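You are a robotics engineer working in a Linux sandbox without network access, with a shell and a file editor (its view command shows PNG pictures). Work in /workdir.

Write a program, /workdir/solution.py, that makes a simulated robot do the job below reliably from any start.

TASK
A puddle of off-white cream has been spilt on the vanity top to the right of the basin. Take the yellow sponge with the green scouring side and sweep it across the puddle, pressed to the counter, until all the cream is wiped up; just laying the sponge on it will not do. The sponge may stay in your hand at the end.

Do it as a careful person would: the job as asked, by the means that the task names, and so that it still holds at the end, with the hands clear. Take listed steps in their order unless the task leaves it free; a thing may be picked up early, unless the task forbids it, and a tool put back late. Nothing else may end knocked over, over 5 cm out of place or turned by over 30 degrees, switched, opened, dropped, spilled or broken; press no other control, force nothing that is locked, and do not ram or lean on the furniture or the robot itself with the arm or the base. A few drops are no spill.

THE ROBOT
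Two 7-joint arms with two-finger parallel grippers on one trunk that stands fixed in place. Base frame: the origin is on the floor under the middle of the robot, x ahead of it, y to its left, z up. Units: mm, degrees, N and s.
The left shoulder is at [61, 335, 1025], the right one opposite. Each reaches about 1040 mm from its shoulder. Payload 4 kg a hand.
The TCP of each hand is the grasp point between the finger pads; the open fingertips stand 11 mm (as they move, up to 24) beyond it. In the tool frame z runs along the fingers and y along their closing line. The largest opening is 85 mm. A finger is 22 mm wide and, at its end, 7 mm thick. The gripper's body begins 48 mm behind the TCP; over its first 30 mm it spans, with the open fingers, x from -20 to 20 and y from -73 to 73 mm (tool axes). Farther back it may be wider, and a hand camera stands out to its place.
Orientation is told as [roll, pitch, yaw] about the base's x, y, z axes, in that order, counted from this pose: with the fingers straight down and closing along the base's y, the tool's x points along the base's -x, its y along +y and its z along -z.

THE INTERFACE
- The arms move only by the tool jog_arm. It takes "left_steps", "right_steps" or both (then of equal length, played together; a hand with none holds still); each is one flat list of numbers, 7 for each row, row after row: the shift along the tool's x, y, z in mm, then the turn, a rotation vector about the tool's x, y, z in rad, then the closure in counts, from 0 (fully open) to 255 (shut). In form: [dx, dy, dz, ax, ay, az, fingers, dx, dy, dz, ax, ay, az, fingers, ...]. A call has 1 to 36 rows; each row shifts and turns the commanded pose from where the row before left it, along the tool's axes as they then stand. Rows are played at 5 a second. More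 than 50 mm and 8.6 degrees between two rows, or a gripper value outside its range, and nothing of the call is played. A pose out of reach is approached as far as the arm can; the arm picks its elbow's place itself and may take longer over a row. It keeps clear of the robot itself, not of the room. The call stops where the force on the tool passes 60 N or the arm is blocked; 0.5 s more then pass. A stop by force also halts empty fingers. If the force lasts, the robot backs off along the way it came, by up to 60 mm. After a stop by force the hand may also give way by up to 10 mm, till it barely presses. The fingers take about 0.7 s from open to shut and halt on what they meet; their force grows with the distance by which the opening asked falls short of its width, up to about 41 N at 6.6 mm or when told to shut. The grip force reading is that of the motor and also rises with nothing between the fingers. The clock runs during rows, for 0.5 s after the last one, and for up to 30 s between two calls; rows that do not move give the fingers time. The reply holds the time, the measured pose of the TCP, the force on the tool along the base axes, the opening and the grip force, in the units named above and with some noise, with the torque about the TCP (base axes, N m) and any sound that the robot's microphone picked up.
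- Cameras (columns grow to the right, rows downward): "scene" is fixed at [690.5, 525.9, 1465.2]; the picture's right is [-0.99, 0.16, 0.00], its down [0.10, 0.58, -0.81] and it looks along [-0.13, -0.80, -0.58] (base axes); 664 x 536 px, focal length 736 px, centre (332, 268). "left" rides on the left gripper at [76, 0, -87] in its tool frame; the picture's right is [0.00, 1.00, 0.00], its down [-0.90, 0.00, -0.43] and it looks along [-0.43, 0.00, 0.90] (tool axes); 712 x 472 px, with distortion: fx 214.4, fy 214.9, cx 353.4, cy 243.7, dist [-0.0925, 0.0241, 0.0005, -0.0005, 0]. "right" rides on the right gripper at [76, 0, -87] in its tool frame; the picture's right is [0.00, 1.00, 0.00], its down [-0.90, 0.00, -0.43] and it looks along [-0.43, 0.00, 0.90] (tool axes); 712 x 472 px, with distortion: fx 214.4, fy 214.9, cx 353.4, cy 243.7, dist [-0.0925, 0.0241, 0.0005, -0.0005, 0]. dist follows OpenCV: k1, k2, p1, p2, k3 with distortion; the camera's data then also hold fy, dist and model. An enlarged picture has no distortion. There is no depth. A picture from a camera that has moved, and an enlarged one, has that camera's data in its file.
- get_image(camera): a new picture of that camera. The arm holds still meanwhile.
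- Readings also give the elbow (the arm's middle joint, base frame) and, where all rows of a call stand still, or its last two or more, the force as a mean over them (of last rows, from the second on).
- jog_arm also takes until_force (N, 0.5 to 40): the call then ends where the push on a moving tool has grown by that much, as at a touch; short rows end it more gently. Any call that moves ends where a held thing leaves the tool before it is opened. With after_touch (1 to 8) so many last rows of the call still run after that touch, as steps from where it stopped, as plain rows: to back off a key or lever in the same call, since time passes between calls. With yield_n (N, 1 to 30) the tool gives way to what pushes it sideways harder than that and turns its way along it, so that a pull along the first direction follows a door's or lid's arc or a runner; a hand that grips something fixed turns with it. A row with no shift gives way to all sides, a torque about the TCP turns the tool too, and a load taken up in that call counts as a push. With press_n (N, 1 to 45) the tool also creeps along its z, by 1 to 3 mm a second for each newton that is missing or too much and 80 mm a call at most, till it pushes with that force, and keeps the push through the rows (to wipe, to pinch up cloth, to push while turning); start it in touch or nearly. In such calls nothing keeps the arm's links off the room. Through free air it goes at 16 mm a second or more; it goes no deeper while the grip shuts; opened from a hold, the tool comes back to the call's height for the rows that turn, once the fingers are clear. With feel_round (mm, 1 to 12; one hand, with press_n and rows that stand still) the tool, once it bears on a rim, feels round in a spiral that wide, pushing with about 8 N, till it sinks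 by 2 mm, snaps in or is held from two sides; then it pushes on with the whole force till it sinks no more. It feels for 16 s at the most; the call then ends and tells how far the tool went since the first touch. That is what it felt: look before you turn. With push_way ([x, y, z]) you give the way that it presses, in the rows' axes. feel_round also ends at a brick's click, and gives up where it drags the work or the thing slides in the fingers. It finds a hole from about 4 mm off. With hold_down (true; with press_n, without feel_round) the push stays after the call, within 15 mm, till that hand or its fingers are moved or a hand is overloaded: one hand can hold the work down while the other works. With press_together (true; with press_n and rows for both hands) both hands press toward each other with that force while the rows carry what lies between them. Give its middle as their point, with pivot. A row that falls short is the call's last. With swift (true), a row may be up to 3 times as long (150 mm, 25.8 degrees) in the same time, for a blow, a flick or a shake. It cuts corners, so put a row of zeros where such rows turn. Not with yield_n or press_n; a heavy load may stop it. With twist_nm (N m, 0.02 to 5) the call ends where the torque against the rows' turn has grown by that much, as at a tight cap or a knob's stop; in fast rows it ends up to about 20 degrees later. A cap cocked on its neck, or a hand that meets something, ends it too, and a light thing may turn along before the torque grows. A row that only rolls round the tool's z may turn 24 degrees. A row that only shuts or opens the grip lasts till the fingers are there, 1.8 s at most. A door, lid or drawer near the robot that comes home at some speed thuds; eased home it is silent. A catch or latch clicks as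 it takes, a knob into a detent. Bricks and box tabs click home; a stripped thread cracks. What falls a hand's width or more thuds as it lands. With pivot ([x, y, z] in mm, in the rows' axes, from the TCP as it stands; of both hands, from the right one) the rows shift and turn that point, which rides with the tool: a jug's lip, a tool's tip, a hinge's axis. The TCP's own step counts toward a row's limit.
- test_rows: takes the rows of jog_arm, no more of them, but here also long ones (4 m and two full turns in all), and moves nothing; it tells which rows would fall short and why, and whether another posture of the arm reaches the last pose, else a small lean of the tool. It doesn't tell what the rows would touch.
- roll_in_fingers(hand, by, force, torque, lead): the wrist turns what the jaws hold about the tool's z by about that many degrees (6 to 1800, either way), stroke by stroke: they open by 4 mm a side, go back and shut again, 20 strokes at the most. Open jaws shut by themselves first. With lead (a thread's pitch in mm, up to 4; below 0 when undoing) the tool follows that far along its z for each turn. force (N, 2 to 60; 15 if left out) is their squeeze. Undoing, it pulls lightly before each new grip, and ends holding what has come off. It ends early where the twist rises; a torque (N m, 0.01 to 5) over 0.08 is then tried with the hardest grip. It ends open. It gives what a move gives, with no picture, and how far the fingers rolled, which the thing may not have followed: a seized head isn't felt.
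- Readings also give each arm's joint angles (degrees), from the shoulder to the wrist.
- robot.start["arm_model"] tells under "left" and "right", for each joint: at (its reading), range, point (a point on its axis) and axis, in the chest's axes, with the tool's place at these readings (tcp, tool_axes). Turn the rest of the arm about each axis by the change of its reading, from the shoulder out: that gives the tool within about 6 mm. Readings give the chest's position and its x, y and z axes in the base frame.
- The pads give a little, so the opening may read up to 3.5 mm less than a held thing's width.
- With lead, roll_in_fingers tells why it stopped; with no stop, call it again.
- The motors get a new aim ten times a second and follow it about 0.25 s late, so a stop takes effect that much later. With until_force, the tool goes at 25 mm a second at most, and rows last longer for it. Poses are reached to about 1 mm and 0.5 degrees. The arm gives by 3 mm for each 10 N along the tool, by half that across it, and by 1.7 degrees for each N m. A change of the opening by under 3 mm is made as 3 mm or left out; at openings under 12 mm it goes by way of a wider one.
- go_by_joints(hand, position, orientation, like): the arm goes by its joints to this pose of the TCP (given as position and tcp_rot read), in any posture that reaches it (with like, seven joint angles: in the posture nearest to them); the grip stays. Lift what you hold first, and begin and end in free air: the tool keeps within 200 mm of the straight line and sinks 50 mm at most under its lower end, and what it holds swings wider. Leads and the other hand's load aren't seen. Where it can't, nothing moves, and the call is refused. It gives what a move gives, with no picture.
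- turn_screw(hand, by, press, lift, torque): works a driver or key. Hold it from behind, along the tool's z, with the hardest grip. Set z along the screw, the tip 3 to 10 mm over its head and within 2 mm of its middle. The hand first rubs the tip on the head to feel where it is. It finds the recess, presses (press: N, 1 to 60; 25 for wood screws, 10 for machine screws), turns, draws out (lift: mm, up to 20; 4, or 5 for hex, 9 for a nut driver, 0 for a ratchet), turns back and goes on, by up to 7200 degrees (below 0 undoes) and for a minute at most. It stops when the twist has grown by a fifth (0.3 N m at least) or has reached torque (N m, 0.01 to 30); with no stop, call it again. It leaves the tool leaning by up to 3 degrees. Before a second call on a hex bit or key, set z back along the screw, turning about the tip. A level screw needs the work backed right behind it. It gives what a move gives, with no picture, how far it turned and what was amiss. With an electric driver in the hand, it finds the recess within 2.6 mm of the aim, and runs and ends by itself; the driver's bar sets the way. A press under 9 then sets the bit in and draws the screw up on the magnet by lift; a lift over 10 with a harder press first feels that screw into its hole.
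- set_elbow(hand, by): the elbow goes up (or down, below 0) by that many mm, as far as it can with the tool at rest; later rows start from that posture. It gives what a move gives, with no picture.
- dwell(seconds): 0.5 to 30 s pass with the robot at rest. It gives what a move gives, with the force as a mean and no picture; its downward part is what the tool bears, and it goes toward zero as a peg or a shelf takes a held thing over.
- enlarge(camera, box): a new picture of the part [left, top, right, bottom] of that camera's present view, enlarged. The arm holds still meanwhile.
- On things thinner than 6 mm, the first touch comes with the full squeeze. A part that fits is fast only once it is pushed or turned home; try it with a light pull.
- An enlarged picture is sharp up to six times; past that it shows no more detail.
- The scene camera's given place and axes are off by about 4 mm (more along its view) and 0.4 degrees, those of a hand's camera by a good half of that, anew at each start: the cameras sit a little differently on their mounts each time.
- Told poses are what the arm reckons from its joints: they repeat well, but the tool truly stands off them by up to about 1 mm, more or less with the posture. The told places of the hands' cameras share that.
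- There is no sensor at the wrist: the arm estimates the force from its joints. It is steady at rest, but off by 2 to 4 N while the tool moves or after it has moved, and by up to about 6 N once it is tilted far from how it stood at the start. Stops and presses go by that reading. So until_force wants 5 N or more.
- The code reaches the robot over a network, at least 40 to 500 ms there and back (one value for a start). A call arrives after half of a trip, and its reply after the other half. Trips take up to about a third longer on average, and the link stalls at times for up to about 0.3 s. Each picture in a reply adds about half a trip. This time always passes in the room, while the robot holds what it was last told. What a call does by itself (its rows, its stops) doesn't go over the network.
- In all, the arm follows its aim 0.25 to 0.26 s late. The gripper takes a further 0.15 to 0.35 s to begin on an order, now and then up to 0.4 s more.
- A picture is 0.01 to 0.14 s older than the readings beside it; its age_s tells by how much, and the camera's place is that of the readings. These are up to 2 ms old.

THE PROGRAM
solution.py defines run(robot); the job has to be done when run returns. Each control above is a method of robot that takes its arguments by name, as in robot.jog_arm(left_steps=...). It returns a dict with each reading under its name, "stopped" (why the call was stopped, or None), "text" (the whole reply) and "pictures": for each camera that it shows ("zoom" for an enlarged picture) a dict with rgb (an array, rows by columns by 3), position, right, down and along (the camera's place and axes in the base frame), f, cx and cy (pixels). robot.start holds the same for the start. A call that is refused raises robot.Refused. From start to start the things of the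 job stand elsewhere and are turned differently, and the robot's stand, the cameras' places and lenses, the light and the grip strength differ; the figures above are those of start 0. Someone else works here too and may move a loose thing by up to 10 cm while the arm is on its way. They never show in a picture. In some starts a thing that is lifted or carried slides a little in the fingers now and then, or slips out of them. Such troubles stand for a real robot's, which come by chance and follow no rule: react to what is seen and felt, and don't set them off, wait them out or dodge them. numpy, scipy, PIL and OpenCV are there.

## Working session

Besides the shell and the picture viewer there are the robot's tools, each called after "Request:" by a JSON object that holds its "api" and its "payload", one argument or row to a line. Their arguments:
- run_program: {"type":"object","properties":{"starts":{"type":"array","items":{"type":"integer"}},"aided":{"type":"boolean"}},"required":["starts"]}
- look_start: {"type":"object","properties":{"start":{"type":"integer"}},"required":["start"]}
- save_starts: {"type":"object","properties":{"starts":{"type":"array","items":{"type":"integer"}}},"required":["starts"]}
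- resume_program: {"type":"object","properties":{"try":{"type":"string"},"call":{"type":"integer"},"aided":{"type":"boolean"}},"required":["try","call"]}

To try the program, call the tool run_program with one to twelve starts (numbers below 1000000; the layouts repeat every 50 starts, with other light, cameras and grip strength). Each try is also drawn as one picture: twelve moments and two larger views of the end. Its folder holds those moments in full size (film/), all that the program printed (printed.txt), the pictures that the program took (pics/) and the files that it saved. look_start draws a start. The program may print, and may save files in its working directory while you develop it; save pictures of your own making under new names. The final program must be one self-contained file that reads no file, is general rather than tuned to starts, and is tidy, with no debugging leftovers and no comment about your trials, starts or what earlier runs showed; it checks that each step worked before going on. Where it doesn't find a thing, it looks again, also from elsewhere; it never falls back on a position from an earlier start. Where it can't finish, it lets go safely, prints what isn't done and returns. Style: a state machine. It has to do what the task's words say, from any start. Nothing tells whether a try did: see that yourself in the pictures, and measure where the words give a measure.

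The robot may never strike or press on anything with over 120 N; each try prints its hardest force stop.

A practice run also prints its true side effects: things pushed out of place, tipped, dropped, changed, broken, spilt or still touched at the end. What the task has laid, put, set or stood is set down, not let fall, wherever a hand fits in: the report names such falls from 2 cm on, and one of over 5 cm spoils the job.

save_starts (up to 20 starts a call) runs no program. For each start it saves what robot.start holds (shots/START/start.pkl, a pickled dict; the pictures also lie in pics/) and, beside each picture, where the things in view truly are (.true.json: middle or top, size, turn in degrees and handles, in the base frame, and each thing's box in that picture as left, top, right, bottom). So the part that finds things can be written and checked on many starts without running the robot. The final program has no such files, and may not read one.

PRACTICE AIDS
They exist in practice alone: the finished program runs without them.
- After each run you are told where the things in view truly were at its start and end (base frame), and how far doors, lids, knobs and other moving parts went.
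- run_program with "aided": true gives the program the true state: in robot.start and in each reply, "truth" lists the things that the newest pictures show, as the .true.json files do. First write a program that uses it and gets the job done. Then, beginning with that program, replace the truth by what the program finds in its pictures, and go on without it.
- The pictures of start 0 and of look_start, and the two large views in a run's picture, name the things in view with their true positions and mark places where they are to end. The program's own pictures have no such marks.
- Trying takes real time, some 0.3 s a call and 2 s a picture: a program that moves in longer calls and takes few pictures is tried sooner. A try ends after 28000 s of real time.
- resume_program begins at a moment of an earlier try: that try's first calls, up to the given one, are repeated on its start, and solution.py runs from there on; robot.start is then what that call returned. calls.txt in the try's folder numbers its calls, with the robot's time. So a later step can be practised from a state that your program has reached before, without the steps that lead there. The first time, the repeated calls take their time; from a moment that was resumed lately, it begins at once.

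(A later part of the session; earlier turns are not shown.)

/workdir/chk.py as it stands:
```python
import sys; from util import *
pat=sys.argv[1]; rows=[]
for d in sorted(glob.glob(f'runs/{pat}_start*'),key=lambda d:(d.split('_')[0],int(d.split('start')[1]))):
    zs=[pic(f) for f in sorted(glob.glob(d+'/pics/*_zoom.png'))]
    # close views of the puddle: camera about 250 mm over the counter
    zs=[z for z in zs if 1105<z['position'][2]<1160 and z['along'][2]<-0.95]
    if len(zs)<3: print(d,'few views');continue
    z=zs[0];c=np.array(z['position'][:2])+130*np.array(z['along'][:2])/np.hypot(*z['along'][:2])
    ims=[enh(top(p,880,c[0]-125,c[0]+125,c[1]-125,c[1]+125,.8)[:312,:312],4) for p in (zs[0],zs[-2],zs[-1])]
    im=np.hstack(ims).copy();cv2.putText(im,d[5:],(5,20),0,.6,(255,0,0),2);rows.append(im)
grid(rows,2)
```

```bash
cd /workdir && grep -h "REFUSED\|FELL" runs/030_start*/dev.txt | cut -c1-300; python3 summ.py 030 | cut -c1-200; grep "^   r\|COME\|STATE\|MAP" runs/030_start36/dev.txt | cut -c1-220; python3 chk.py 030
```

```text
   FELLSHORT right [47.1, 43.2, 129.1, 87.3, -36.9, 117.4, -175.3] ['right hand out of reach, approached as far as the arm can: row 10 (row 10: joint 6, 7 at its end (1 is at the shoulder); short by 6.0 mm and 2.0 degrees)']
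030_start2 SCFaGWI minz 910.9 ff 4.7 elbow 1169.0 j3 -97.0 53.0 ['[670.2  14.4] 912.0 61.3 counter 880.4 grasp (49, 50) '] 
030_start30 SCFaTaGWI minz 909.0 ff 5.8 elbow 1144.0 j3 -100.0 55.0 ['[712.5 -96.1] 908.2 -12.7 counter 880.6 grasp (-13, 45) '] 
030_start36 SCFaGWI minz 912.0 ff 4.9 elbow 1157.0 j3 -94.0 33.0 ['[671.9 -59. ] 917.4 84.9 counter 880.4 grasp (-95, 45) '] [" the arm can: row 10 (row 10: joint 6, 7 at its end (1 is at the shoulder
030_start333 SCFaGWI minz 909.3 ff 5.7 elbow 1171.0 j3 -92.0 32.0 ['[736.8 -55.8] 917.5 -80.9 counter 879.2 grasp (-81, 45) '] 
030_start381 SCFaGWI minz 913.1 ff 4.8 elbow 1134.0 j3 -98.0 34.0 ['[ 619.7 -111.4] 910.2 70.4 counter 880.4 grasp (-110, 45) '] 
030_start404 SCFaGWI minz 912.7 ff 4.9 elbow 1275.0 j3 -94.0 32.0 ['[673.2 -92.7] 911.3 -36.6 counter 881.0 grasp (-37, 45) '] 
STATE make_room
   COME_OUT left
STATE locate_sponge
STATE locate_cream
   COME_OUT right
   r t31.5 n1 aim[ 508.3  -65.1 1119.6] at[508.7, -65.1, 1119.2] [0.3, 39.7, -167.4] F[-2.0, -1.1, 0.5] op85.3 ff0.0 j[ 40.   5.  -2. 101.  28.  42. -44.] e[  92. -310. 1444.]  
   MAP right wide [671.1 -60.8] 0.0
   r t35.2 n13 aim[ 378.3 -335.1 1159.6] at[379.6, -335.3, 1160.9] [-0.2, 0.1, -89.6] F[0.8, 0.5, -1.3] op85.3 ff0.1 j[17.  0. 18. 85. -0. 95. 92.] e[  67. -334. 1446.]  
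   COME_OUT left
   COME_OUT right
   r t58.7 n1 aim[ 508.3  -65.1 1119.6] at[508.7, -65.9, 1120.4] [-0.5, 40.1, -168.4] F[-1.5, -0.9, -0.6] op85.3 ff0.0 j[ 42.   5.   1. 101.  28.  41. -45.] e[  89. -311. 1444.]  
   r t60.6 n7 aim[ 680.7    0.4 1021.1] at[681.0, 1.6, 1022.3] [-0.4, 40.3, -139.9] F[-0.9, -0.3, -0.5] op85.3 ff0.1 j[ 10.  34. -23.  81.   4.  28.  13.] e[ 291. -297. 1375.]  
   MAP right close [780.1  84.2] 0.011
STATE feel_counter
   r t64.7 n16 aim[ 378.3 -335.1 1159.6] at[379.1, -336.2, 1158.9] [0.2, 0.4, -90.0] F[0.9, -0.5, -0.1] op85.3 ff0.0 j[-34.   2. -34.  84.   1.  94.  91.] e[  64. -341. 1445.]  
   COME_OUT left
STATE approach
STATE take_sponge
STATE wipe
STATE inspect
   COME_OUT right
   r t146.5 n1 aim[ 508.3  -65.1 1119.6] at[508.7, -64.8, 1119.9] [-0.1, 40.3, -168.0] F[-1.3, -0.9, 0.4] op85.3 ff0.2 j[ 38.   5.  -3. 101.  29.  41. -46.] e[  92. -312. 1444.]  
   r t148.8 n8 aim[ 684.7    0.3 1015.4] at[685.1, 0.4, 1015.9] [0.0, 40.0, -140.1] F[-0.4, 1.0, -1.6] op85.3 ff0.0 j[  9.  35. -24.  80.   7.  28.  11.] e[ 297. -299. 1371.]  
   MAP right close [784.3  83.9] 0.046
   r t150.5 n5 aim[ 655.5   65.8 1015.4] at[656.4, 64.5, 1016.3] [0.1, 40.2, -172.1] F[0.3, -1.1, -0.2] op85.3 ff0.0 j[ 58.  38.  28.  75.   6.  36. -36.] e[ 202. -113. 1356.]  
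   MAP right close [784.3  83.9] 0.045
```

View /workdir/m0.png

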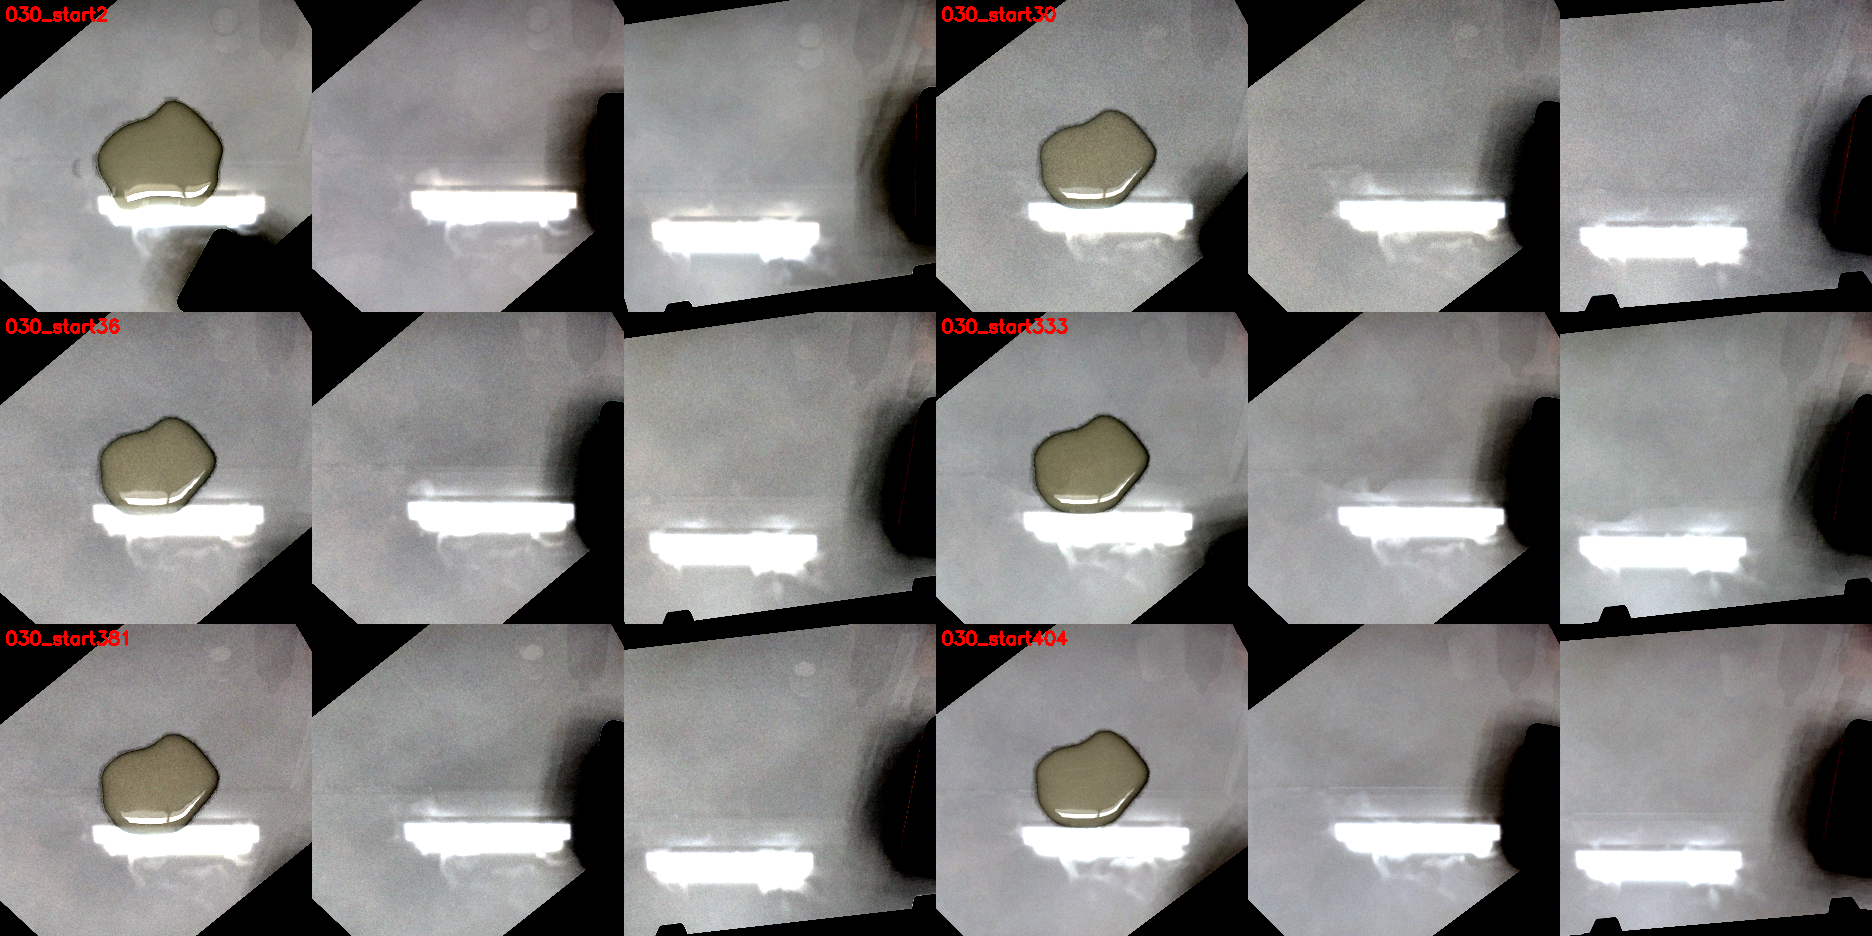

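```bash
cd /workdir && cp main.py main_v6.py && cp main.py solution.py && (python3 -m pyflakes solution.py 2>&1 | head); python3 - <<'EOF'
import re,ast
s=open('solution.py').read()
t=ast.parse(s)
names=set()
for n in ast.walk(t):
    if isinstance(n,(ast.FunctionDef,ast.ClassDef)): names.add(n.name)
    if isinstance(n,ast.Name) and isinstance(n.ctx,ast.Store): names.add(n.id)
    if isinstance(n,ast.Attribute) and isinstance(n.ctx,ast.Store): names.add(n.attr)
    if isinstance(n,ast.alias): names.add((n.asname or n.name).split('.')[0])
print('used once:',[n for n in names if len(re.findall(r'\b'+n+r'\b',s))<2])
print('max line',max(map(len,s.split('\n'))), 'open(' in s)
import random
random.seed(20261231)
lay=list(range(47)); random.shuffle(lay)
print([50*random.randrange(200,19999)+l for l in lay])
EOF
```

```text
python3.13: No module named pyflakes
used once: []
max line 118 False
[965785, 949789, 96232, 511944, 780502, 37972, 156261, 874036, 314830, 375570, 758009, 390568, 88588, 57664, 753225, 186956, 862955, 254313, 774184, 601095, 46621, 574624, 296231, 942101, 462104, 487677, 946840, 455833, 280310, 860676, 450879, 154015, 829073, 974591, 311993, 765557, 12758, 320962, 40419, 125187, 552803, 745516, 911878, 998950, 764242, 802546, 352767]
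```

Request:
{"api": "run_program", "payload": {
  "starts": [965785,949789,96232,511944,780502,37972,156261,874036,314830,375570,758009,390568]
}}

```text
start 965785: the program ran to its end; ended at 87 s after 47 calls; force stops 0; side effects: none; picture: runs/031_start965785/film.png
truly, at the start (base frame, mm): sponge middle [630.0, -56.0, 896.0]; makeup mirror head middle [738.0, -358.0, 1173.0], turned to 37.0 degrees (shut -20.0, open 200.0)
truly, at the end (base frame, mm): sponge middle [707.0, -84.0, 896.0]; night light switch middle [584.0, -561.0, 1178.0], slid to 0.0 (shut 0.0, open 10.0); night light middle [579.0, -582.0, 1218.0], turned 180.0 degrees; pink lotion cap middle [888.0, -114.0, 998.0], turned -96.0 degrees; makeup mirror head middle [738.0, -358.0, 1173.0], turned to 37.0 degrees (shut -20.0, open 200.0); pink lotion bottle middle [888.0, -114.0, 937.0], turned -96.0 degrees; black body mist bottle middle [943.0, -60.0, 968.0], turned -102.0 degrees; mirror cord middle [641.0, -417.0, 887.0]; paper towel roll middle [835.0, -200.0, 1021.0], turned 110.0 degrees; mouthwash bottle middle [1028.0, 19.0, 1009.0], turned -104.0 degrees; mirror light knob middle [709.0, -315.0, 918.0], turned to 0.0 degrees (shut 0.0, open 90.0); tissue box middle [666.0, -530.0, 936.0], turned -90.0 degrees; brow gel bottle middle [972.0, -115.0, 927.0], turned -90.0 degrees; makeup mirror middle [738.0, -358.0, 1030.0], turned -146.0 degrees; roll-on perfume bottle middle [955.0, -167.0, 929.0], turned -90.0 degrees; purple body mist bottle middle [1038.0, -63.0, 957.0], turned -60.0 degrees
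truly, parts that move: makeup mirror head turns from -20 (shut) to 200 (open) degrees: 37 at the start, 37 to 37 on the way, 37 at the end; night light switch slides from 0 (shut) to 10 (open) mm: 0 at the start, 0 to 0 on the way, 0 at the end; mirror light knob turns from 0 (shut) to 90 (open) degrees: 0 at the start, 0 to 0 on the way, 0 at the end; pink lotion spray button slides from 0 (shut) to 5 (open) mm: -0 at the start, -0 to -0 on the way, -0 at the end; cold tap lever turns from 0 (shut) to 75 (open) degrees: 0 at the start, 0 to 0 on the way, 0 at the end; right vanity drawer slides from 0 (shut) to 360 (open) mm: 0 at the start, 0 to 0 on the way, 0 at the end
Done: the cream is wiped up and the sponge lies on the counter.

start 949789: the program ran to its end; ended at 93 s after 47 calls; force stops 0; side effects: none; picture: runs/031_start949789/film.png
truly, at the start (base frame, mm): sponge middle [698.0, -27.0, 896.0]; makeup mirror head middle [788.0, -308.0, 1173.0], turned to 37.0 degrees (shut -20.0, open 200.0); night light middle [629.0, -532.0, 1218.0], turned 180.0 degrees; mirror cord middle [691.0, -367.0, 887.0]; mirror light knob middle [759.0, -265.0, 918.0], turned to 0.0 degrees (shut 0.0, open 90.0)
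truly, at the end (base frame, mm): sponge middle [760.0, -34.0, 896.0]; night light middle [629.0, -532.0, 1218.0], turned 180.0 degrees; pink lotion spray button middle [938.0, -64.0, 1006.0], slid to -0.0 (shut 0.0, open 5.0); pink lotion cap middle [938.0, -64.0, 998.0], turned -96.0 degrees; pink lotion bottle middle [938.0, -64.0, 937.0], turned -96.0 degrees; black body mist spray button middle [993.0, -10.0, 1068.0], slid to -0.0 (shut 0.0, open 5.0); black body mist cap middle [993.0, -10.0, 1062.0], turned -102.0 degrees; black body mist bottle middle [993.0, -10.0, 968.0], turned -102.0 degrees; paper towel roll middle [885.0, -150.0, 1021.0], turned 110.0 degrees; makeup mirror head middle [788.0, -308.0, 1173.0], turned to 37.0 degrees (shut -20.0, open 200.0); mouthwash bottle middle [1078.0, 69.0, 1009.0], turned -104.0 degrees; mirror cord middle [691.0, -367.0, 887.0]; brow gel cap middle [1022.0, -65.0, 975.0], turned -90.0 degrees; brow gel bottle middle [1022.0, -65.0, 927.0], turned -90.0 degrees; tissue box middle [716.0, -480.0, 936.0], turned -90.0 degrees; roll-on perfume cap middle [1005.0, -117.0, 983.0], turned -90.0 degrees
truly, parts that move: makeup mirror head turns from -20 (shut) to 200 (open) degrees: 37 at the start, 37 to 37 on the way, 37 at the end; mirror light knob turns from 0 (shut) to 90 (open) degrees: 0 at the start, 0 to 0 on the way, 0 at the end; pink lotion spray button slides from 0 (shut) to 5 (open) mm: -0 at the start, -0 to -0 on the way, -0 at the end; black body mist spray button slides from 0 (shut) to 5 (open) mm: -0 at the start, -0 to -0 on the way, -0 at the end; cold tap lever turns from 0 (shut) to 75 (open) degrees: 0 at the start, 0 to 0 on the way, 0 at the end; right vanity drawer slides from 0 (shut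) to 360 (open) mm: 0 at the start, 0 to 0 on the way, 0 at the end; eye wash box flap turns from 0 (shut) to 160 (open) degrees: -0 at the start, -0 to -0 on the way, -0 at the end
Done: the cream is wiped up and the sponge lies on the counter.

start 96232: the program ran to its end; ended at 91 s after 47 calls; force stops 0; side effects: none; picture: runs/031_start96232/film.png
truly, at the start (base frame, mm): sponge middle [842.0, -87.0, 896.0]; mirror light knob middle [759.0, -315.0, 918.0], turned to 0.0 degrees (shut 0.0, open 90.0); makeup mirror head middle [788.0, -358.0, 1173.0], turned to 37.0 degrees (shut -20.0, open 200.0); mirror cord middle [691.0, -417.0, 887.0]; makeup mirror middle [788.0, -358.0, 1030.0], turned -146.0 degrees
truly, at the end (base frame, mm): sponge middle [756.0, -83.0, 896.0]; night light switch middle [634.0, -561.0, 1178.0], slid to 0.0 (shut 0.0, open 10.0); night light middle [629.0, -582.0, 1218.0], turned 180.0 degrees; pink lotion spray button middle [938.0, -114.0, 1006.0], slid to -0.0 (shut 0.0, open 5.0); pink lotion cap middle [938.0, -114.0, 998.0], turned -96.0 degrees; pink lotion bottle middle [938.0, -114.0, 937.0], turned -96.0 degrees; black body mist bottle middle [993.0, -60.0, 968.0], turned -102.0 degrees; paper towel roll middle [885.0, -200.0, 1021.0], turned 110.0 degrees; makeup mirror head middle [788.0, -358.0, 1173.0], turned to 37.0 degrees (shut -20.0, open 200.0); mouthwash bottle middle [1078.0, 19.0, 1009.0], turned -104.0 degrees; mirror cord middle [691.0, -417.0, 887.0]; brow gel bottle middle [1022.0, -115.0, 927.0], turned -90.0 degrees; roll-on perfume bottle middle [1005.0, -167.0, 929.0], turned -90.0 degrees; tissue box middle [716.0, -530.0, 936.0], turned -90.0 degrees
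truly, parts that move: mirror light knob turns from 0 (shut) to 90 (open) degrees: 0 at the start, 0 to 0 on the way, 0 at the end; makeup mirror head turns from -20 (shut) to 200 (open) degrees: 37 at the start, 37 to 37 on the way, 37 at the end; night light switch slides from 0 (shut) to 10 (open) mm: 0 at the start, 0 to 0 on the way, 0 at the end; pink lotion spray button slides from 0 (shut) to 5 (open) mm: -0 at the start, -0 to -0 on the way, -0 at the end; cold tap lever turns from 0 (shut) to 75 (open) degrees: 0 at the start, 0 to 0 on the way, 0 at the end; hair mist spray button slides from 0 (shut) to 5 (open) mm: -0 at the start, -0 to -0 on the way, -0 at the end; right vanity drawer slides from 0 (shut) to 360 (open) mm: 0 at the start, 0 to 0 on the way, 0 at the end
Done: the cream is wiped up and the sponge lies on the counter.

start 511944: the program ran to its end; ended at 90 s after 45 calls; force stops 0; side effects: none; picture: runs/031_start511944/film.png
truly, at the start (base frame, mm): sponge middle [738.0, -5.0, 896.0]; mirror cord middle [741.0, -317.0, 887.0]; mirror light knob middle [809.0, -215.0, 918.0], turned to 0.0 degrees (shut 0.0, open 90.0); makeup mirror head middle [838.0, -258.0, 1173.0], turned to 37.0 degrees (shut -20.0, open 200.0); night light middle [679.0, -482.0, 1218.0], turned 180.0 degrees
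truly, at the end (base frame, mm): sponge middle [818.0, 14.0, 896.0]; night light middle [679.0, -482.0, 1218.0], turned 180.0 degrees; pink lotion spray button middle [988.0, -14.0, 1006.0], slid to -0.0 (shut 0.0, open 5.0); pink lotion cap middle [988.0, -14.0, 998.0], turned -96.0 degrees; pink lotion bottle middle [988.0, -14.0, 937.0], turned -96.0 degrees; black body mist spray button middle [1043.0, 40.0, 1068.0], slid to -0.0 (shut 0.0, open 5.0); black body mist cap middle [1043.0, 40.0, 1062.0], turned -102.0 degrees; black body mist bottle middle [1043.0, 40.0, 968.0], turned -102.0 degrees; paper towel roll middle [935.0, -100.0, 1021.0], turned 110.0 degrees; mouthwash bottle middle [1128.0, 119.0, 1009.0], turned -104.0 degrees; brow gel bottle middle [1072.0, -15.0, 927.0], turned -90.0 degrees; roll-on perfume cap middle [1055.0, -67.0, 983.0], turned -90.0 degrees; roll-on perfume bottle middle [1055.0, -67.0, 929.0], turned -90.0 degrees; mirror light knob middle [809.0, -215.0, 918.0], turned to 0.0 degrees (shut 0.0, open 90.0); purple body mist bottle middle [1138.0, 37.0, 957.0], turned -60.0 degrees
truly, parts that move: mirror light knob turns from 0 (shut) to 90 (open) degrees: 0 at the start, 0 to 0 on the way, 0 at the end; makeup mirror head turns from -20 (shut) to 200 (open) degrees: 37 at the start, 37 to 37 on the way, 37 at the end; pink lotion spray button slides from 0 (shut) to 5 (open) mm: -0 at the start, -0 to -0 on the way, -0 at the end; black body mist spray button slides from 0 (shut) to 5 (open) mm: -0 at the start, -0 to -0 on the way, -0 at the end; cold tap lever turns from 0 (shut) to 75 (open) degrees: 0 at the start, 0 to 0 on the way, 0 at the end; eye wash box flap turns from 0 (shut) to 160 (open) degrees: -0 at the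 start, -0 to -0 on the way, -0 at the end; right vanity drawer slides from 0 (shut) to 360 (open) mm: 0 at the start, 0 to 0 on the way, 0 at the end; hair mist spray button slides from 0 (shut) to 5 (open) mm: -0 at the start, -0 to -0 on the way, -0 at the end
Done: the cream is wiped up and the sponge lies on the counter.

start 780502: the program ran to its end; ended at 80 s after 44 calls; force stops 0; side effects: none; picture: runs/031_start780502/film.png
truly, at the start (base frame, mm): sponge middle [670.0, 15.0, 896.0]; makeup mirror head middle [788.0, -308.0, 1173.0], turned to 37.0 degrees (shut -20.0, open 200.0); mirror light knob middle [759.0, -265.0, 918.0], turned to 0.0 degrees (shut 0.0, open 90.0); mirror cord middle [691.0, -367.0, 887.0]; makeup mirror middle [788.0, -308.0, 1030.0], turned -146.0 degrees
truly, at the end (base frame, mm): sponge middle [761.0, -38.0, 896.0]; pink lotion cap middle [938.0, -64.0, 998.0], turned -96.0 degrees; pink lotion bottle middle [938.0, -64.0, 937.0], turned -96.0 degrees; black body mist bottle middle [993.0, -10.0, 968.0], turned -102.0 degrees; paper towel roll middle [885.0, -150.0, 1021.0], turned 110.0 degrees; makeup mirror head middle [788.0, -308.0, 1173.0], turned to 37.0 degrees (shut -20.0, open 200.0); mouthwash bottle middle [1078.0, 69.0, 1009.0], turned -104.0 degrees; mirror cord middle [691.0, -367.0, 887.0]; brow gel bottle middle [1022.0, -65.0, 927.0], turned -90.0 degrees; tissue box middle [716.0, -480.0, 936.0], turned -90.0 degrees; roll-on perfume bottle middle [1005.0, -117.0, 929.0], turned -90.0 degrees
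truly, parts that move: makeup mirror head turns from -20 (shut) to 200 (open) degrees: 37 at the start, 37 to 37 on the way, 37 at the end; mirror light knob turns from 0 (shut) to 90 (open) degrees: 0 at the start, 0 to 0 on the way, 0 at the end; pink lotion spray button slides from 0 (shut) to 5 (open) mm: -0 at the start, -0 to -0 on the way, -0 at the end; cold tap lever turns from 0 (shut) to 75 (open) degrees: 0 at the start, 0 to 0 on the way, 0 at the end; right vanity drawer slides from 0 (shut) to 360 (open) mm: 0 at the start, 0 to 0 on the way, 0 at the end
Done: the cream is wiped up and the sponge lies on the counter.

start 37972: the program ran to its end; ended at 89 s after 46 calls; force stops 0; side effects: none; picture: runs/031_start37972/film.png
truly, at the start (base frame, mm): sponge middle [730.0, -22.0, 896.0]
truly, at the end (base frame, mm): sponge middle [814.0, -33.0, 896.0]; night light switch middle [684.0, -511.0, 1178.0], slid to 0.0 (shut 0.0, open 10.0); pink lotion bottle middle [988.0, -64.0, 937.0], turned -96.0 degrees; night light middle [679.0, -532.0, 1218.0], turned 180.0 degrees; black body mist bottle middle [1043.0, -10.0, 968.0], turned -102.0 degrees; paper towel roll middle [935.0, -150.0, 1021.0], turned 110.0 degrees; mouthwash bottle middle [1128.0, 69.0, 1009.0], turned -104.0 degrees; brow gel bottle middle [1072.0, -65.0, 927.0], turned -90.0 degrees; roll-on perfume bottle middle [1055.0, -117.0, 929.0], turned -90.0 degrees
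truly, parts that move: pink lotion spray button slides from 0 (shut) to 5 (open) mm: -0 at the start, -0 to -0 on the way, -0 at the end; mirror light knob turns from 0 (shut) to 90 (open) degrees: 0 at the start, 0 to 0 on the way, 0 at the end; cold tap lever turns from 0 (shut) to 75 (open) degrees: 0 at the start, 0 to 0 on the way, 0 at the end; makeup mirror head turns from -20 (shut) to 200 (open) degrees: 37 at the start, 37 to 37 on the way, 37 at the end; right vanity drawer slides from 0 (shut) to 360 (open) mm: 0 at the start, 0 to 0 on the way, 0 at the end; night light switch slides from 0 (shut) to 10 (open) mm: 0 at the start, 0 to 0 on the way, 0 at the end
Done: the cream is wiped up and the sponge lies on the counter.

start 156261: the program ran to its end; ended at 78 s after 45 calls; force stops 0; side effects: none; picture: runs/031_start156261/film.png
truly, at the start (base frame, mm): sponge middle [679.0, -15.0, 896.0]; mirror light knob middle [759.0, -215.0, 918.0], turned to 0.0 degrees (shut 0.0, open 90.0); makeup mirror head middle [788.0, -258.0, 1173.0], turned to 37.0 degrees (shut -20.0, open 200.0); mirror cord middle [691.0, -317.0, 887.0]; makeup mirror middle [788.0, -258.0, 1030.0], turned -146.0 degrees; tissue box middle [716.0, -430.0, 936.0], turned -90.0 degrees; paper towel roll middle [885.0, -100.0, 1021.0], turned 110.0 degrees
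truly, at the end (base frame, mm): sponge middle [767.0, 14.0, 896.0]; night light switch middle [634.0, -461.0, 1178.0], slid to 0.0 (shut 0.0, open 10.0); night light middle [629.0, -482.0, 1218.0], turned 180.0 degrees; pink lotion bottle middle [938.0, -14.0, 937.0], turned -96.0 degrees; black body mist bottle middle [993.0, 40.0, 968.0], turned -102.0 degrees; paper towel roll middle [885.0, -100.0, 1021.0], turned 110.0 degrees; mirror cord middle [691.0, -317.0, 887.0]; mouthwash bottle middle [1078.0, 119.0, 1009.0], turned -104.0 degrees; tissue box middle [716.0, -430.0, 936.0], turned -90.0 degrees; brow gel bottle middle [1022.0, -15.0, 927.0], turned -90.0 degrees; roll-on perfume bottle middle [1005.0, -67.0, 929.0], turned -90.0 degrees; mirror light knob middle [759.0, -215.0, 918.0], turned to 0.0 degrees (shut 0.0, open 90.0)
truly, parts that move: mirror light knob turns from 0 (shut) to 90 (open) degrees: 0 at the start, 0 to 0 on the way, 0 at the end; makeup mirror head turns from -20 (shut) to 200 (open) degrees: 37 at the start, 37 to 37 on the way, 37 at the end; pink lotion spray button slides from 0 (shut) to 5 (open) mm: -0 at the start, -0 to -0 on the way, -0 at the end; cold tap lever turns from 0 (shut) to 75 (open) degrees: 0 at the start, 0 to 0 on the way, 0 at the end; right vanity drawer slides from 0 (shut) to 360 (open) mm: 0 at the start, 0 to 0 on the way, 0 at the end; hot tap lever turns from 0 (shut) to 75 (open) degrees: 0 at the start, 0 to 0 on the way, 0 at the end; night light switch slides from 0 (shut) to 10 (open) mm: 0 at the start, 0 to 0 on the way, 0 at the end
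Done: the cream is wiped up and the sponge lies on the counter.

start 874036: the program ran to its end; ended at 87 s after 46 calls; force stops 0; side effects: none; picture: runs/031_start874036/film.png
truly, at the start (base frame, mm): sponge middle [672.0, -61.0, 896.0]; makeup mirror head middle [788.0, -308.0, 1173.0], turned to 37.0 degrees (shut -20.0, open 200.0); mirror light knob middle [759.0, -265.0, 918.0], turned to 0.0 degrees (shut 0.0, open 90.0); mirror cord middle [691.0, -367.0, 887.0]; makeup mirror middle [788.0, -308.0, 1030.0], turned -146.0 degrees
truly, at the end (base frame, mm): sponge middle [761.0, -35.0, 896.0]; pink lotion cap middle [938.0, -64.0, 998.0], turned -96.0 degrees; pink lotion bottle middle [938.0, -64.0, 937.0], turned -96.0 degrees; black body mist bottle middle [993.0, -10.0, 968.0], turned -102.0 degrees; paper towel roll middle [885.0, -150.0, 1021.0], turned 110.0 degrees; mouthwash bottle middle [1078.0, 69.0, 1009.0], turned -104.0 degrees; makeup mirror head middle [788.0, -308.0, 1173.0], turned to 37.0 degrees (shut -20.0, open 200.0); mirror cord middle [691.0, -367.0, 887.0]; brow gel bottle middle [1022.0, -65.0, 927.0], turned -90.0 degrees; tissue box middle [716.0, -480.0, 936.0], turned -90.0 degrees; roll-on perfume bottle middle [1005.0, -117.0, 929.0], turned -90.0 degrees; purple body mist bottle middle [1088.0, -13.0, 957.0], turned -60.0 degrees
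truly, parts that move: makeup mirror head turns from -20 (shut) to 200 (open) degrees: 37 at the start, 37 to 37 on the way, 37 at the end; mirror light knob turns from 0 (shut) to 90 (open) degrees: 0 at the start, 0 to 0 on the way, 0 at the end; pink lotion spray button slides from 0 (shut) to 5 (open) mm: -0 at the start, -0 to -0 on the way, -0 at the end; cold tap lever turns from 0 (shut) to 75 (open) degrees: 0 at the start, 0 to 0 on the way, 0 at the end; right vanity drawer slides from 0 (shut) to 360 (open) mm: 0 at the start, 0 to 0 on the way, 0 at the end; eye wash box flap turns from 0 (shut) to 160 (open) degrees: -0 at the start, -0 to -0 on the way, -0 at the end
Done: the cream is wiped up and the sponge lies on the counter.

start 314830: the program ran to its end; ended at 112 s after 55 calls; force stops 0; side effects: none; picture: runs/031_start314830/film.png
truly, at the start (base frame, mm): sponge middle [711.0, -96.0, 896.0]; mirror light knob middle [759.0, -315.0, 918.0], turned to 0.0 degrees (shut 0.0, open 90.0); mirror cord middle [691.0, -417.0, 887.0]; makeup mirror head middle [788.0, -358.0, 1173.0], turned to 37.0 degrees (shut -20.0, open 200.0); makeup mirror middle [788.0, -358.0, 1030.0], turned -146.0 degrees
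truly, at the end (base frame, mm): sponge middle [757.0, -84.0, 896.0]; pink lotion cap middle [938.0, -114.0, 998.0], turned -96.0 degrees; pink lotion bottle middle [938.0, -114.0, 937.0], turned -96.0 degrees; black body mist bottle middle [993.0, -60.0, 968.0], turned -102.0 degrees; paper towel roll middle [885.0, -200.0, 1021.0], turned 110.0 degrees; mouthwash bottle middle [1078.0, 19.0, 1009.0], turned -104.0 degrees; makeup mirror head middle [788.0, -358.0, 1173.0], turned to 37.0 degrees (shut -20.0, open 200.0); mirror cord middle [691.0, -417.0, 887.0]; brow gel bottle middle [1022.0, -115.0, 927.0], turned -90.0 degrees; roll-on perfume bottle middle [1005.0, -167.0, 929.0], turned -90.0 degrees; purple body mist bottle middle [1088.0, -63.0, 957.0], turned -60.0 degrees
truly, parts that move: mirror light knob turns from 0 (shut) to 90 (open) degrees: 0 at the start, 0 to 0 on the way, 0 at the end; makeup mirror head turns from -20 (shut) to 200 (open) degrees: 37 at the start, 37 to 37 on the way, 37 at the end; pink lotion spray button slides from 0 (shut) to 5 (open) mm: -0 at the start, -0 to -0 on the way, -0 at the end; cold tap lever turns from 0 (shut) to 75 (open) degrees: 0 at the start, 0 to 0 on the way, 0 at the end; right vanity drawer slides from 0 (shut) to 360 (open) mm: 0 at the start, 0 to 0 on the way, 0 at the end; eye wash box flap turns from 0 (shut) to 160 (open) degrees: -0 at the start, -0 to -0 on the way, -0 at the end; hot tap lever turns from 0 (shut) to 75 (open) degrees: 0 at the start, 0 to 0 on the way, 0 at the end
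Done: the cream is wiped up and the sponge lies on the counter.

start 375570: the program ran to its end; ended at 98 s after 54 calls; force stops 0; side effects: none; picture: runs/031_start375570/film.png
truly, at the start (base frame, mm): sponge middle [739.0, -52.0, 896.0]; mirror light knob middle [809.0, -265.0, 918.0], turned to 0.0 degrees (shut 0.0, open 90.0); mirror cord middle [741.0, -367.0, 887.0]; makeup mirror head middle [838.0, -308.0, 1173.0], turned to 37.0 degrees (shut -20.0, open 200.0)
truly, at the end (base frame, mm): sponge middle [812.0, -35.0, 896.0]; pink lotion cap middle [988.0, -64.0, 998.0], turned -96.0 degrees; night light switch middle [684.0, -511.0, 1178.0], slid to 0.0 (shut 0.0, open 10.0); pink lotion bottle middle [988.0, -64.0, 937.0], turned -96.0 degrees; night light middle [679.0, -532.0, 1218.0], turned 180.0 degrees; black body mist bottle middle [1043.0, -10.0, 968.0], turned -102.0 degrees; paper towel roll middle [935.0, -150.0, 1021.0], turned 110.0 degrees; mouthwash bottle middle [1128.0, 69.0, 1009.0], turned -104.0 degrees; brow gel bottle middle [1072.0, -65.0, 927.0], turned -90.0 degrees; roll-on perfume bottle middle [1055.0, -117.0, 929.0], turned -90.0 degrees
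truly, parts that move: mirror light knob turns from 0 (shut) to 90 (open) degrees: 0 at the start, 0 to 0 on the way, 0 at the end; makeup mirror head turns from -20 (shut) to 200 (open) degrees: 37 at the start, 37 to 37 on the way, 37 at the end; night light switch slides from 0 (shut) to 10 (open) mm: 0 at the start, 0 to 0 on the way, 0 at the end; pink lotion spray button slides from 0 (shut) to 5 (open) mm: -0 at the start, -0 to -0 on the way, -0 at the end; cold tap lever turns from 0 (shut) to 75 (open) degrees: 0 at the start, 0 to 0 on the way, 0 at the end; right vanity drawer slides from 0 (shut) to 360 (open) mm: 0 at the start, 0 to 0 on the way, 0 at the end
Done: the cream is wiped up and the sponge lies on the counter.

start 758009: the program ran to its end; ended at 88 s after 47 calls; force stops 0; side effects: none; picture: runs/031_start758009/film.png
truly, at the start (base frame, mm): sponge middle [671.0, 61.0, 896.0]; makeup mirror head middle [788.0, -258.0, 1173.0], turned to 37.0 degrees (shut -20.0, open 200.0); mirror light knob middle [759.0, -215.0, 918.0], turned to 0.0 degrees (shut 0.0, open 90.0); mirror cord middle [691.0, -317.0, 887.0]; makeup mirror middle [788.0, -258.0, 1030.0], turned -146.0 degrees; tissue box middle [716.0, -430.0, 936.0], turned -90.0 degrees
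truly, at the end (base frame, mm): sponge middle [766.0, 10.0, 896.0]; night light switch middle [634.0, -461.0, 1178.0], slid to 0.0 (shut 0.0, open 10.0); night light middle [629.0, -482.0, 1218.0], turned 180.0 degrees; pink lotion bottle middle [938.0, -14.0, 937.0], turned -96.0 degrees; black body mist bottle middle [993.0, 40.0, 968.0], turned -102.0 degrees; paper towel roll middle [885.0, -100.0, 1021.0], turned 110.0 degrees; mirror cord middle [691.0, -317.0, 887.0]; tissue box middle [716.0, -430.0, 936.0], turned -90.0 degrees; mouthwash bottle middle [1078.0, 119.0, 1009.0], turned -104.0 degrees; brow gel bottle middle [1022.0, -15.0, 927.0], turned -90.0 degrees; roll-on perfume bottle middle [1005.0, -67.0, 929.0], turned -90.0 degrees; mirror light knob middle [759.0, -215.0, 918.0], turned to 0.0 degrees (shut 0.0, open 90.0)
truly, parts that move: makeup mirror head turns from -20 (shut) to 200 (open) degrees: 37 at the start, 37 to 37 on the way, 37 at the end; mirror light knob turns from 0 (shut) to 90 (open) degrees: 0 at the start, 0 to 0 on the way, 0 at the end; pink lotion spray button slides from 0 (shut) to 5 (open) mm: -0 at the start, -0 to -0 on the way, -0 at the end; cold tap lever turns from 0 (shut) to 75 (open) degrees: 0 at the start, 0 to 0 on the way, 0 at the end; right vanity drawer slides from 0 (shut) to 360 (open) mm: 0 at the start, 0 to 0 on the way, 0 at the end; hot tap lever turns from 0 (shut) to 75 (open) degrees: 0 at the start, 0 to 0 on the way, 0 at the end; night light switch slides from 0 (shut) to 10 (open) mm: 0 at the start, 0 to 0 on the way, 0 at the end
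Done: the cream is wiped up and the sponge lies on the counter.

start 390568: the program ran to its end; ended at 92 s after 47 calls; force stops 0; side effects: none; picture: runs/031_start390568/film.png
truly, at the start (base frame, mm): sponge middle [750.0, -10.0, 896.0]; mirror light knob middle [759.0, -215.0, 918.0], turned to 0.0 degrees (shut 0.0, open 90.0); mirror cord middle [691.0, -317.0, 887.0]; makeup mirror head middle [788.0, -258.0, 1173.0], turned to 37.0 degrees (shut -20.0, open 200.0); makeup mirror middle [788.0, -258.0, 1030.0], turned -146.0 degrees; tissue box middle [716.0, -430.0, 936.0], turned -90.0 degrees; paper towel roll middle [885.0, -100.0, 1021.0], turned 110.0 degrees
truly, at the end (base frame, mm): sponge middle [767.0, 14.0, 896.0]; night light switch middle [634.0, -461.0, 1178.0], slid to 0.0 (shut 0.0, open 10.0); night light middle [629.0, -482.0, 1218.0], turned 180.0 degrees; pink lotion bottle middle [938.0, -14.0, 937.0], turned -96.0 degrees; black body mist bottle middle [993.0, 40.0, 968.0], turned -102.0 degrees; paper towel roll middle [885.0, -100.0, 1021.0], turned 110.0 degrees; mouthwash bottle middle [1078.0, 119.0, 1009.0], turned -104.0 degrees; mirror cord middle [691.0, -317.0, 887.0]; tissue box middle [716.0, -430.0, 936.0], turned -90.0 degrees; makeup mirror head middle [788.0, -258.0, 1173.0], turned to 37.0 degrees (shut -20.0, open 200.0); brow gel bottle middle [1022.0, -15.0, 927.0], turned -90.0 degrees; roll-on perfume bottle middle [1005.0, -67.0, 929.0], turned -90.0 degrees; mirror light knob middle [759.0, -215.0, 918.0], turned to 0.0 degrees (shut 0.0, open 90.0)
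truly, parts that move: mirror light knob turns from 0 (shut) to 90 (open) degrees: 0 at the start, 0 to 0 on the way, 0 at the end; makeup mirror head turns from -20 (shut) to 200 (open) degrees: 37 at the start, 37 to 37 on the way, 37 at the end; pink lotion spray button slides from 0 (shut) to 5 (open) mm: -0 at the start, -0 to -0 on the way, -0 at the end; cold tap lever turns from 0 (shut) to 75 (open) degrees: 0 at the start, 0 to 0 on the way, 0 at the end; hair mist spray button slides from 0 (shut) to 5 (open) mm: -0 at the start, -0 to -0 on the way, -0 at the end; right vanity drawer slides from 0 (shut) to 360 (open) mm: 0 at the start, 0 to 0 on the way, 0 at the end; hot tap lever turns from 0 (shut) to 75 (open) degrees: 0 at the start, 0 to 0 on the way, 0 at the end; night light switch slides from 0 (shut) to 10 (open) mm: 0 at the start, 0 to 0 on the way, 0 at the end
Done: the cream is wiped up and the sponge lies on the counter.
```

```bash
cd /workdir && python3 chk.py 031
```

```text
(no output)
```

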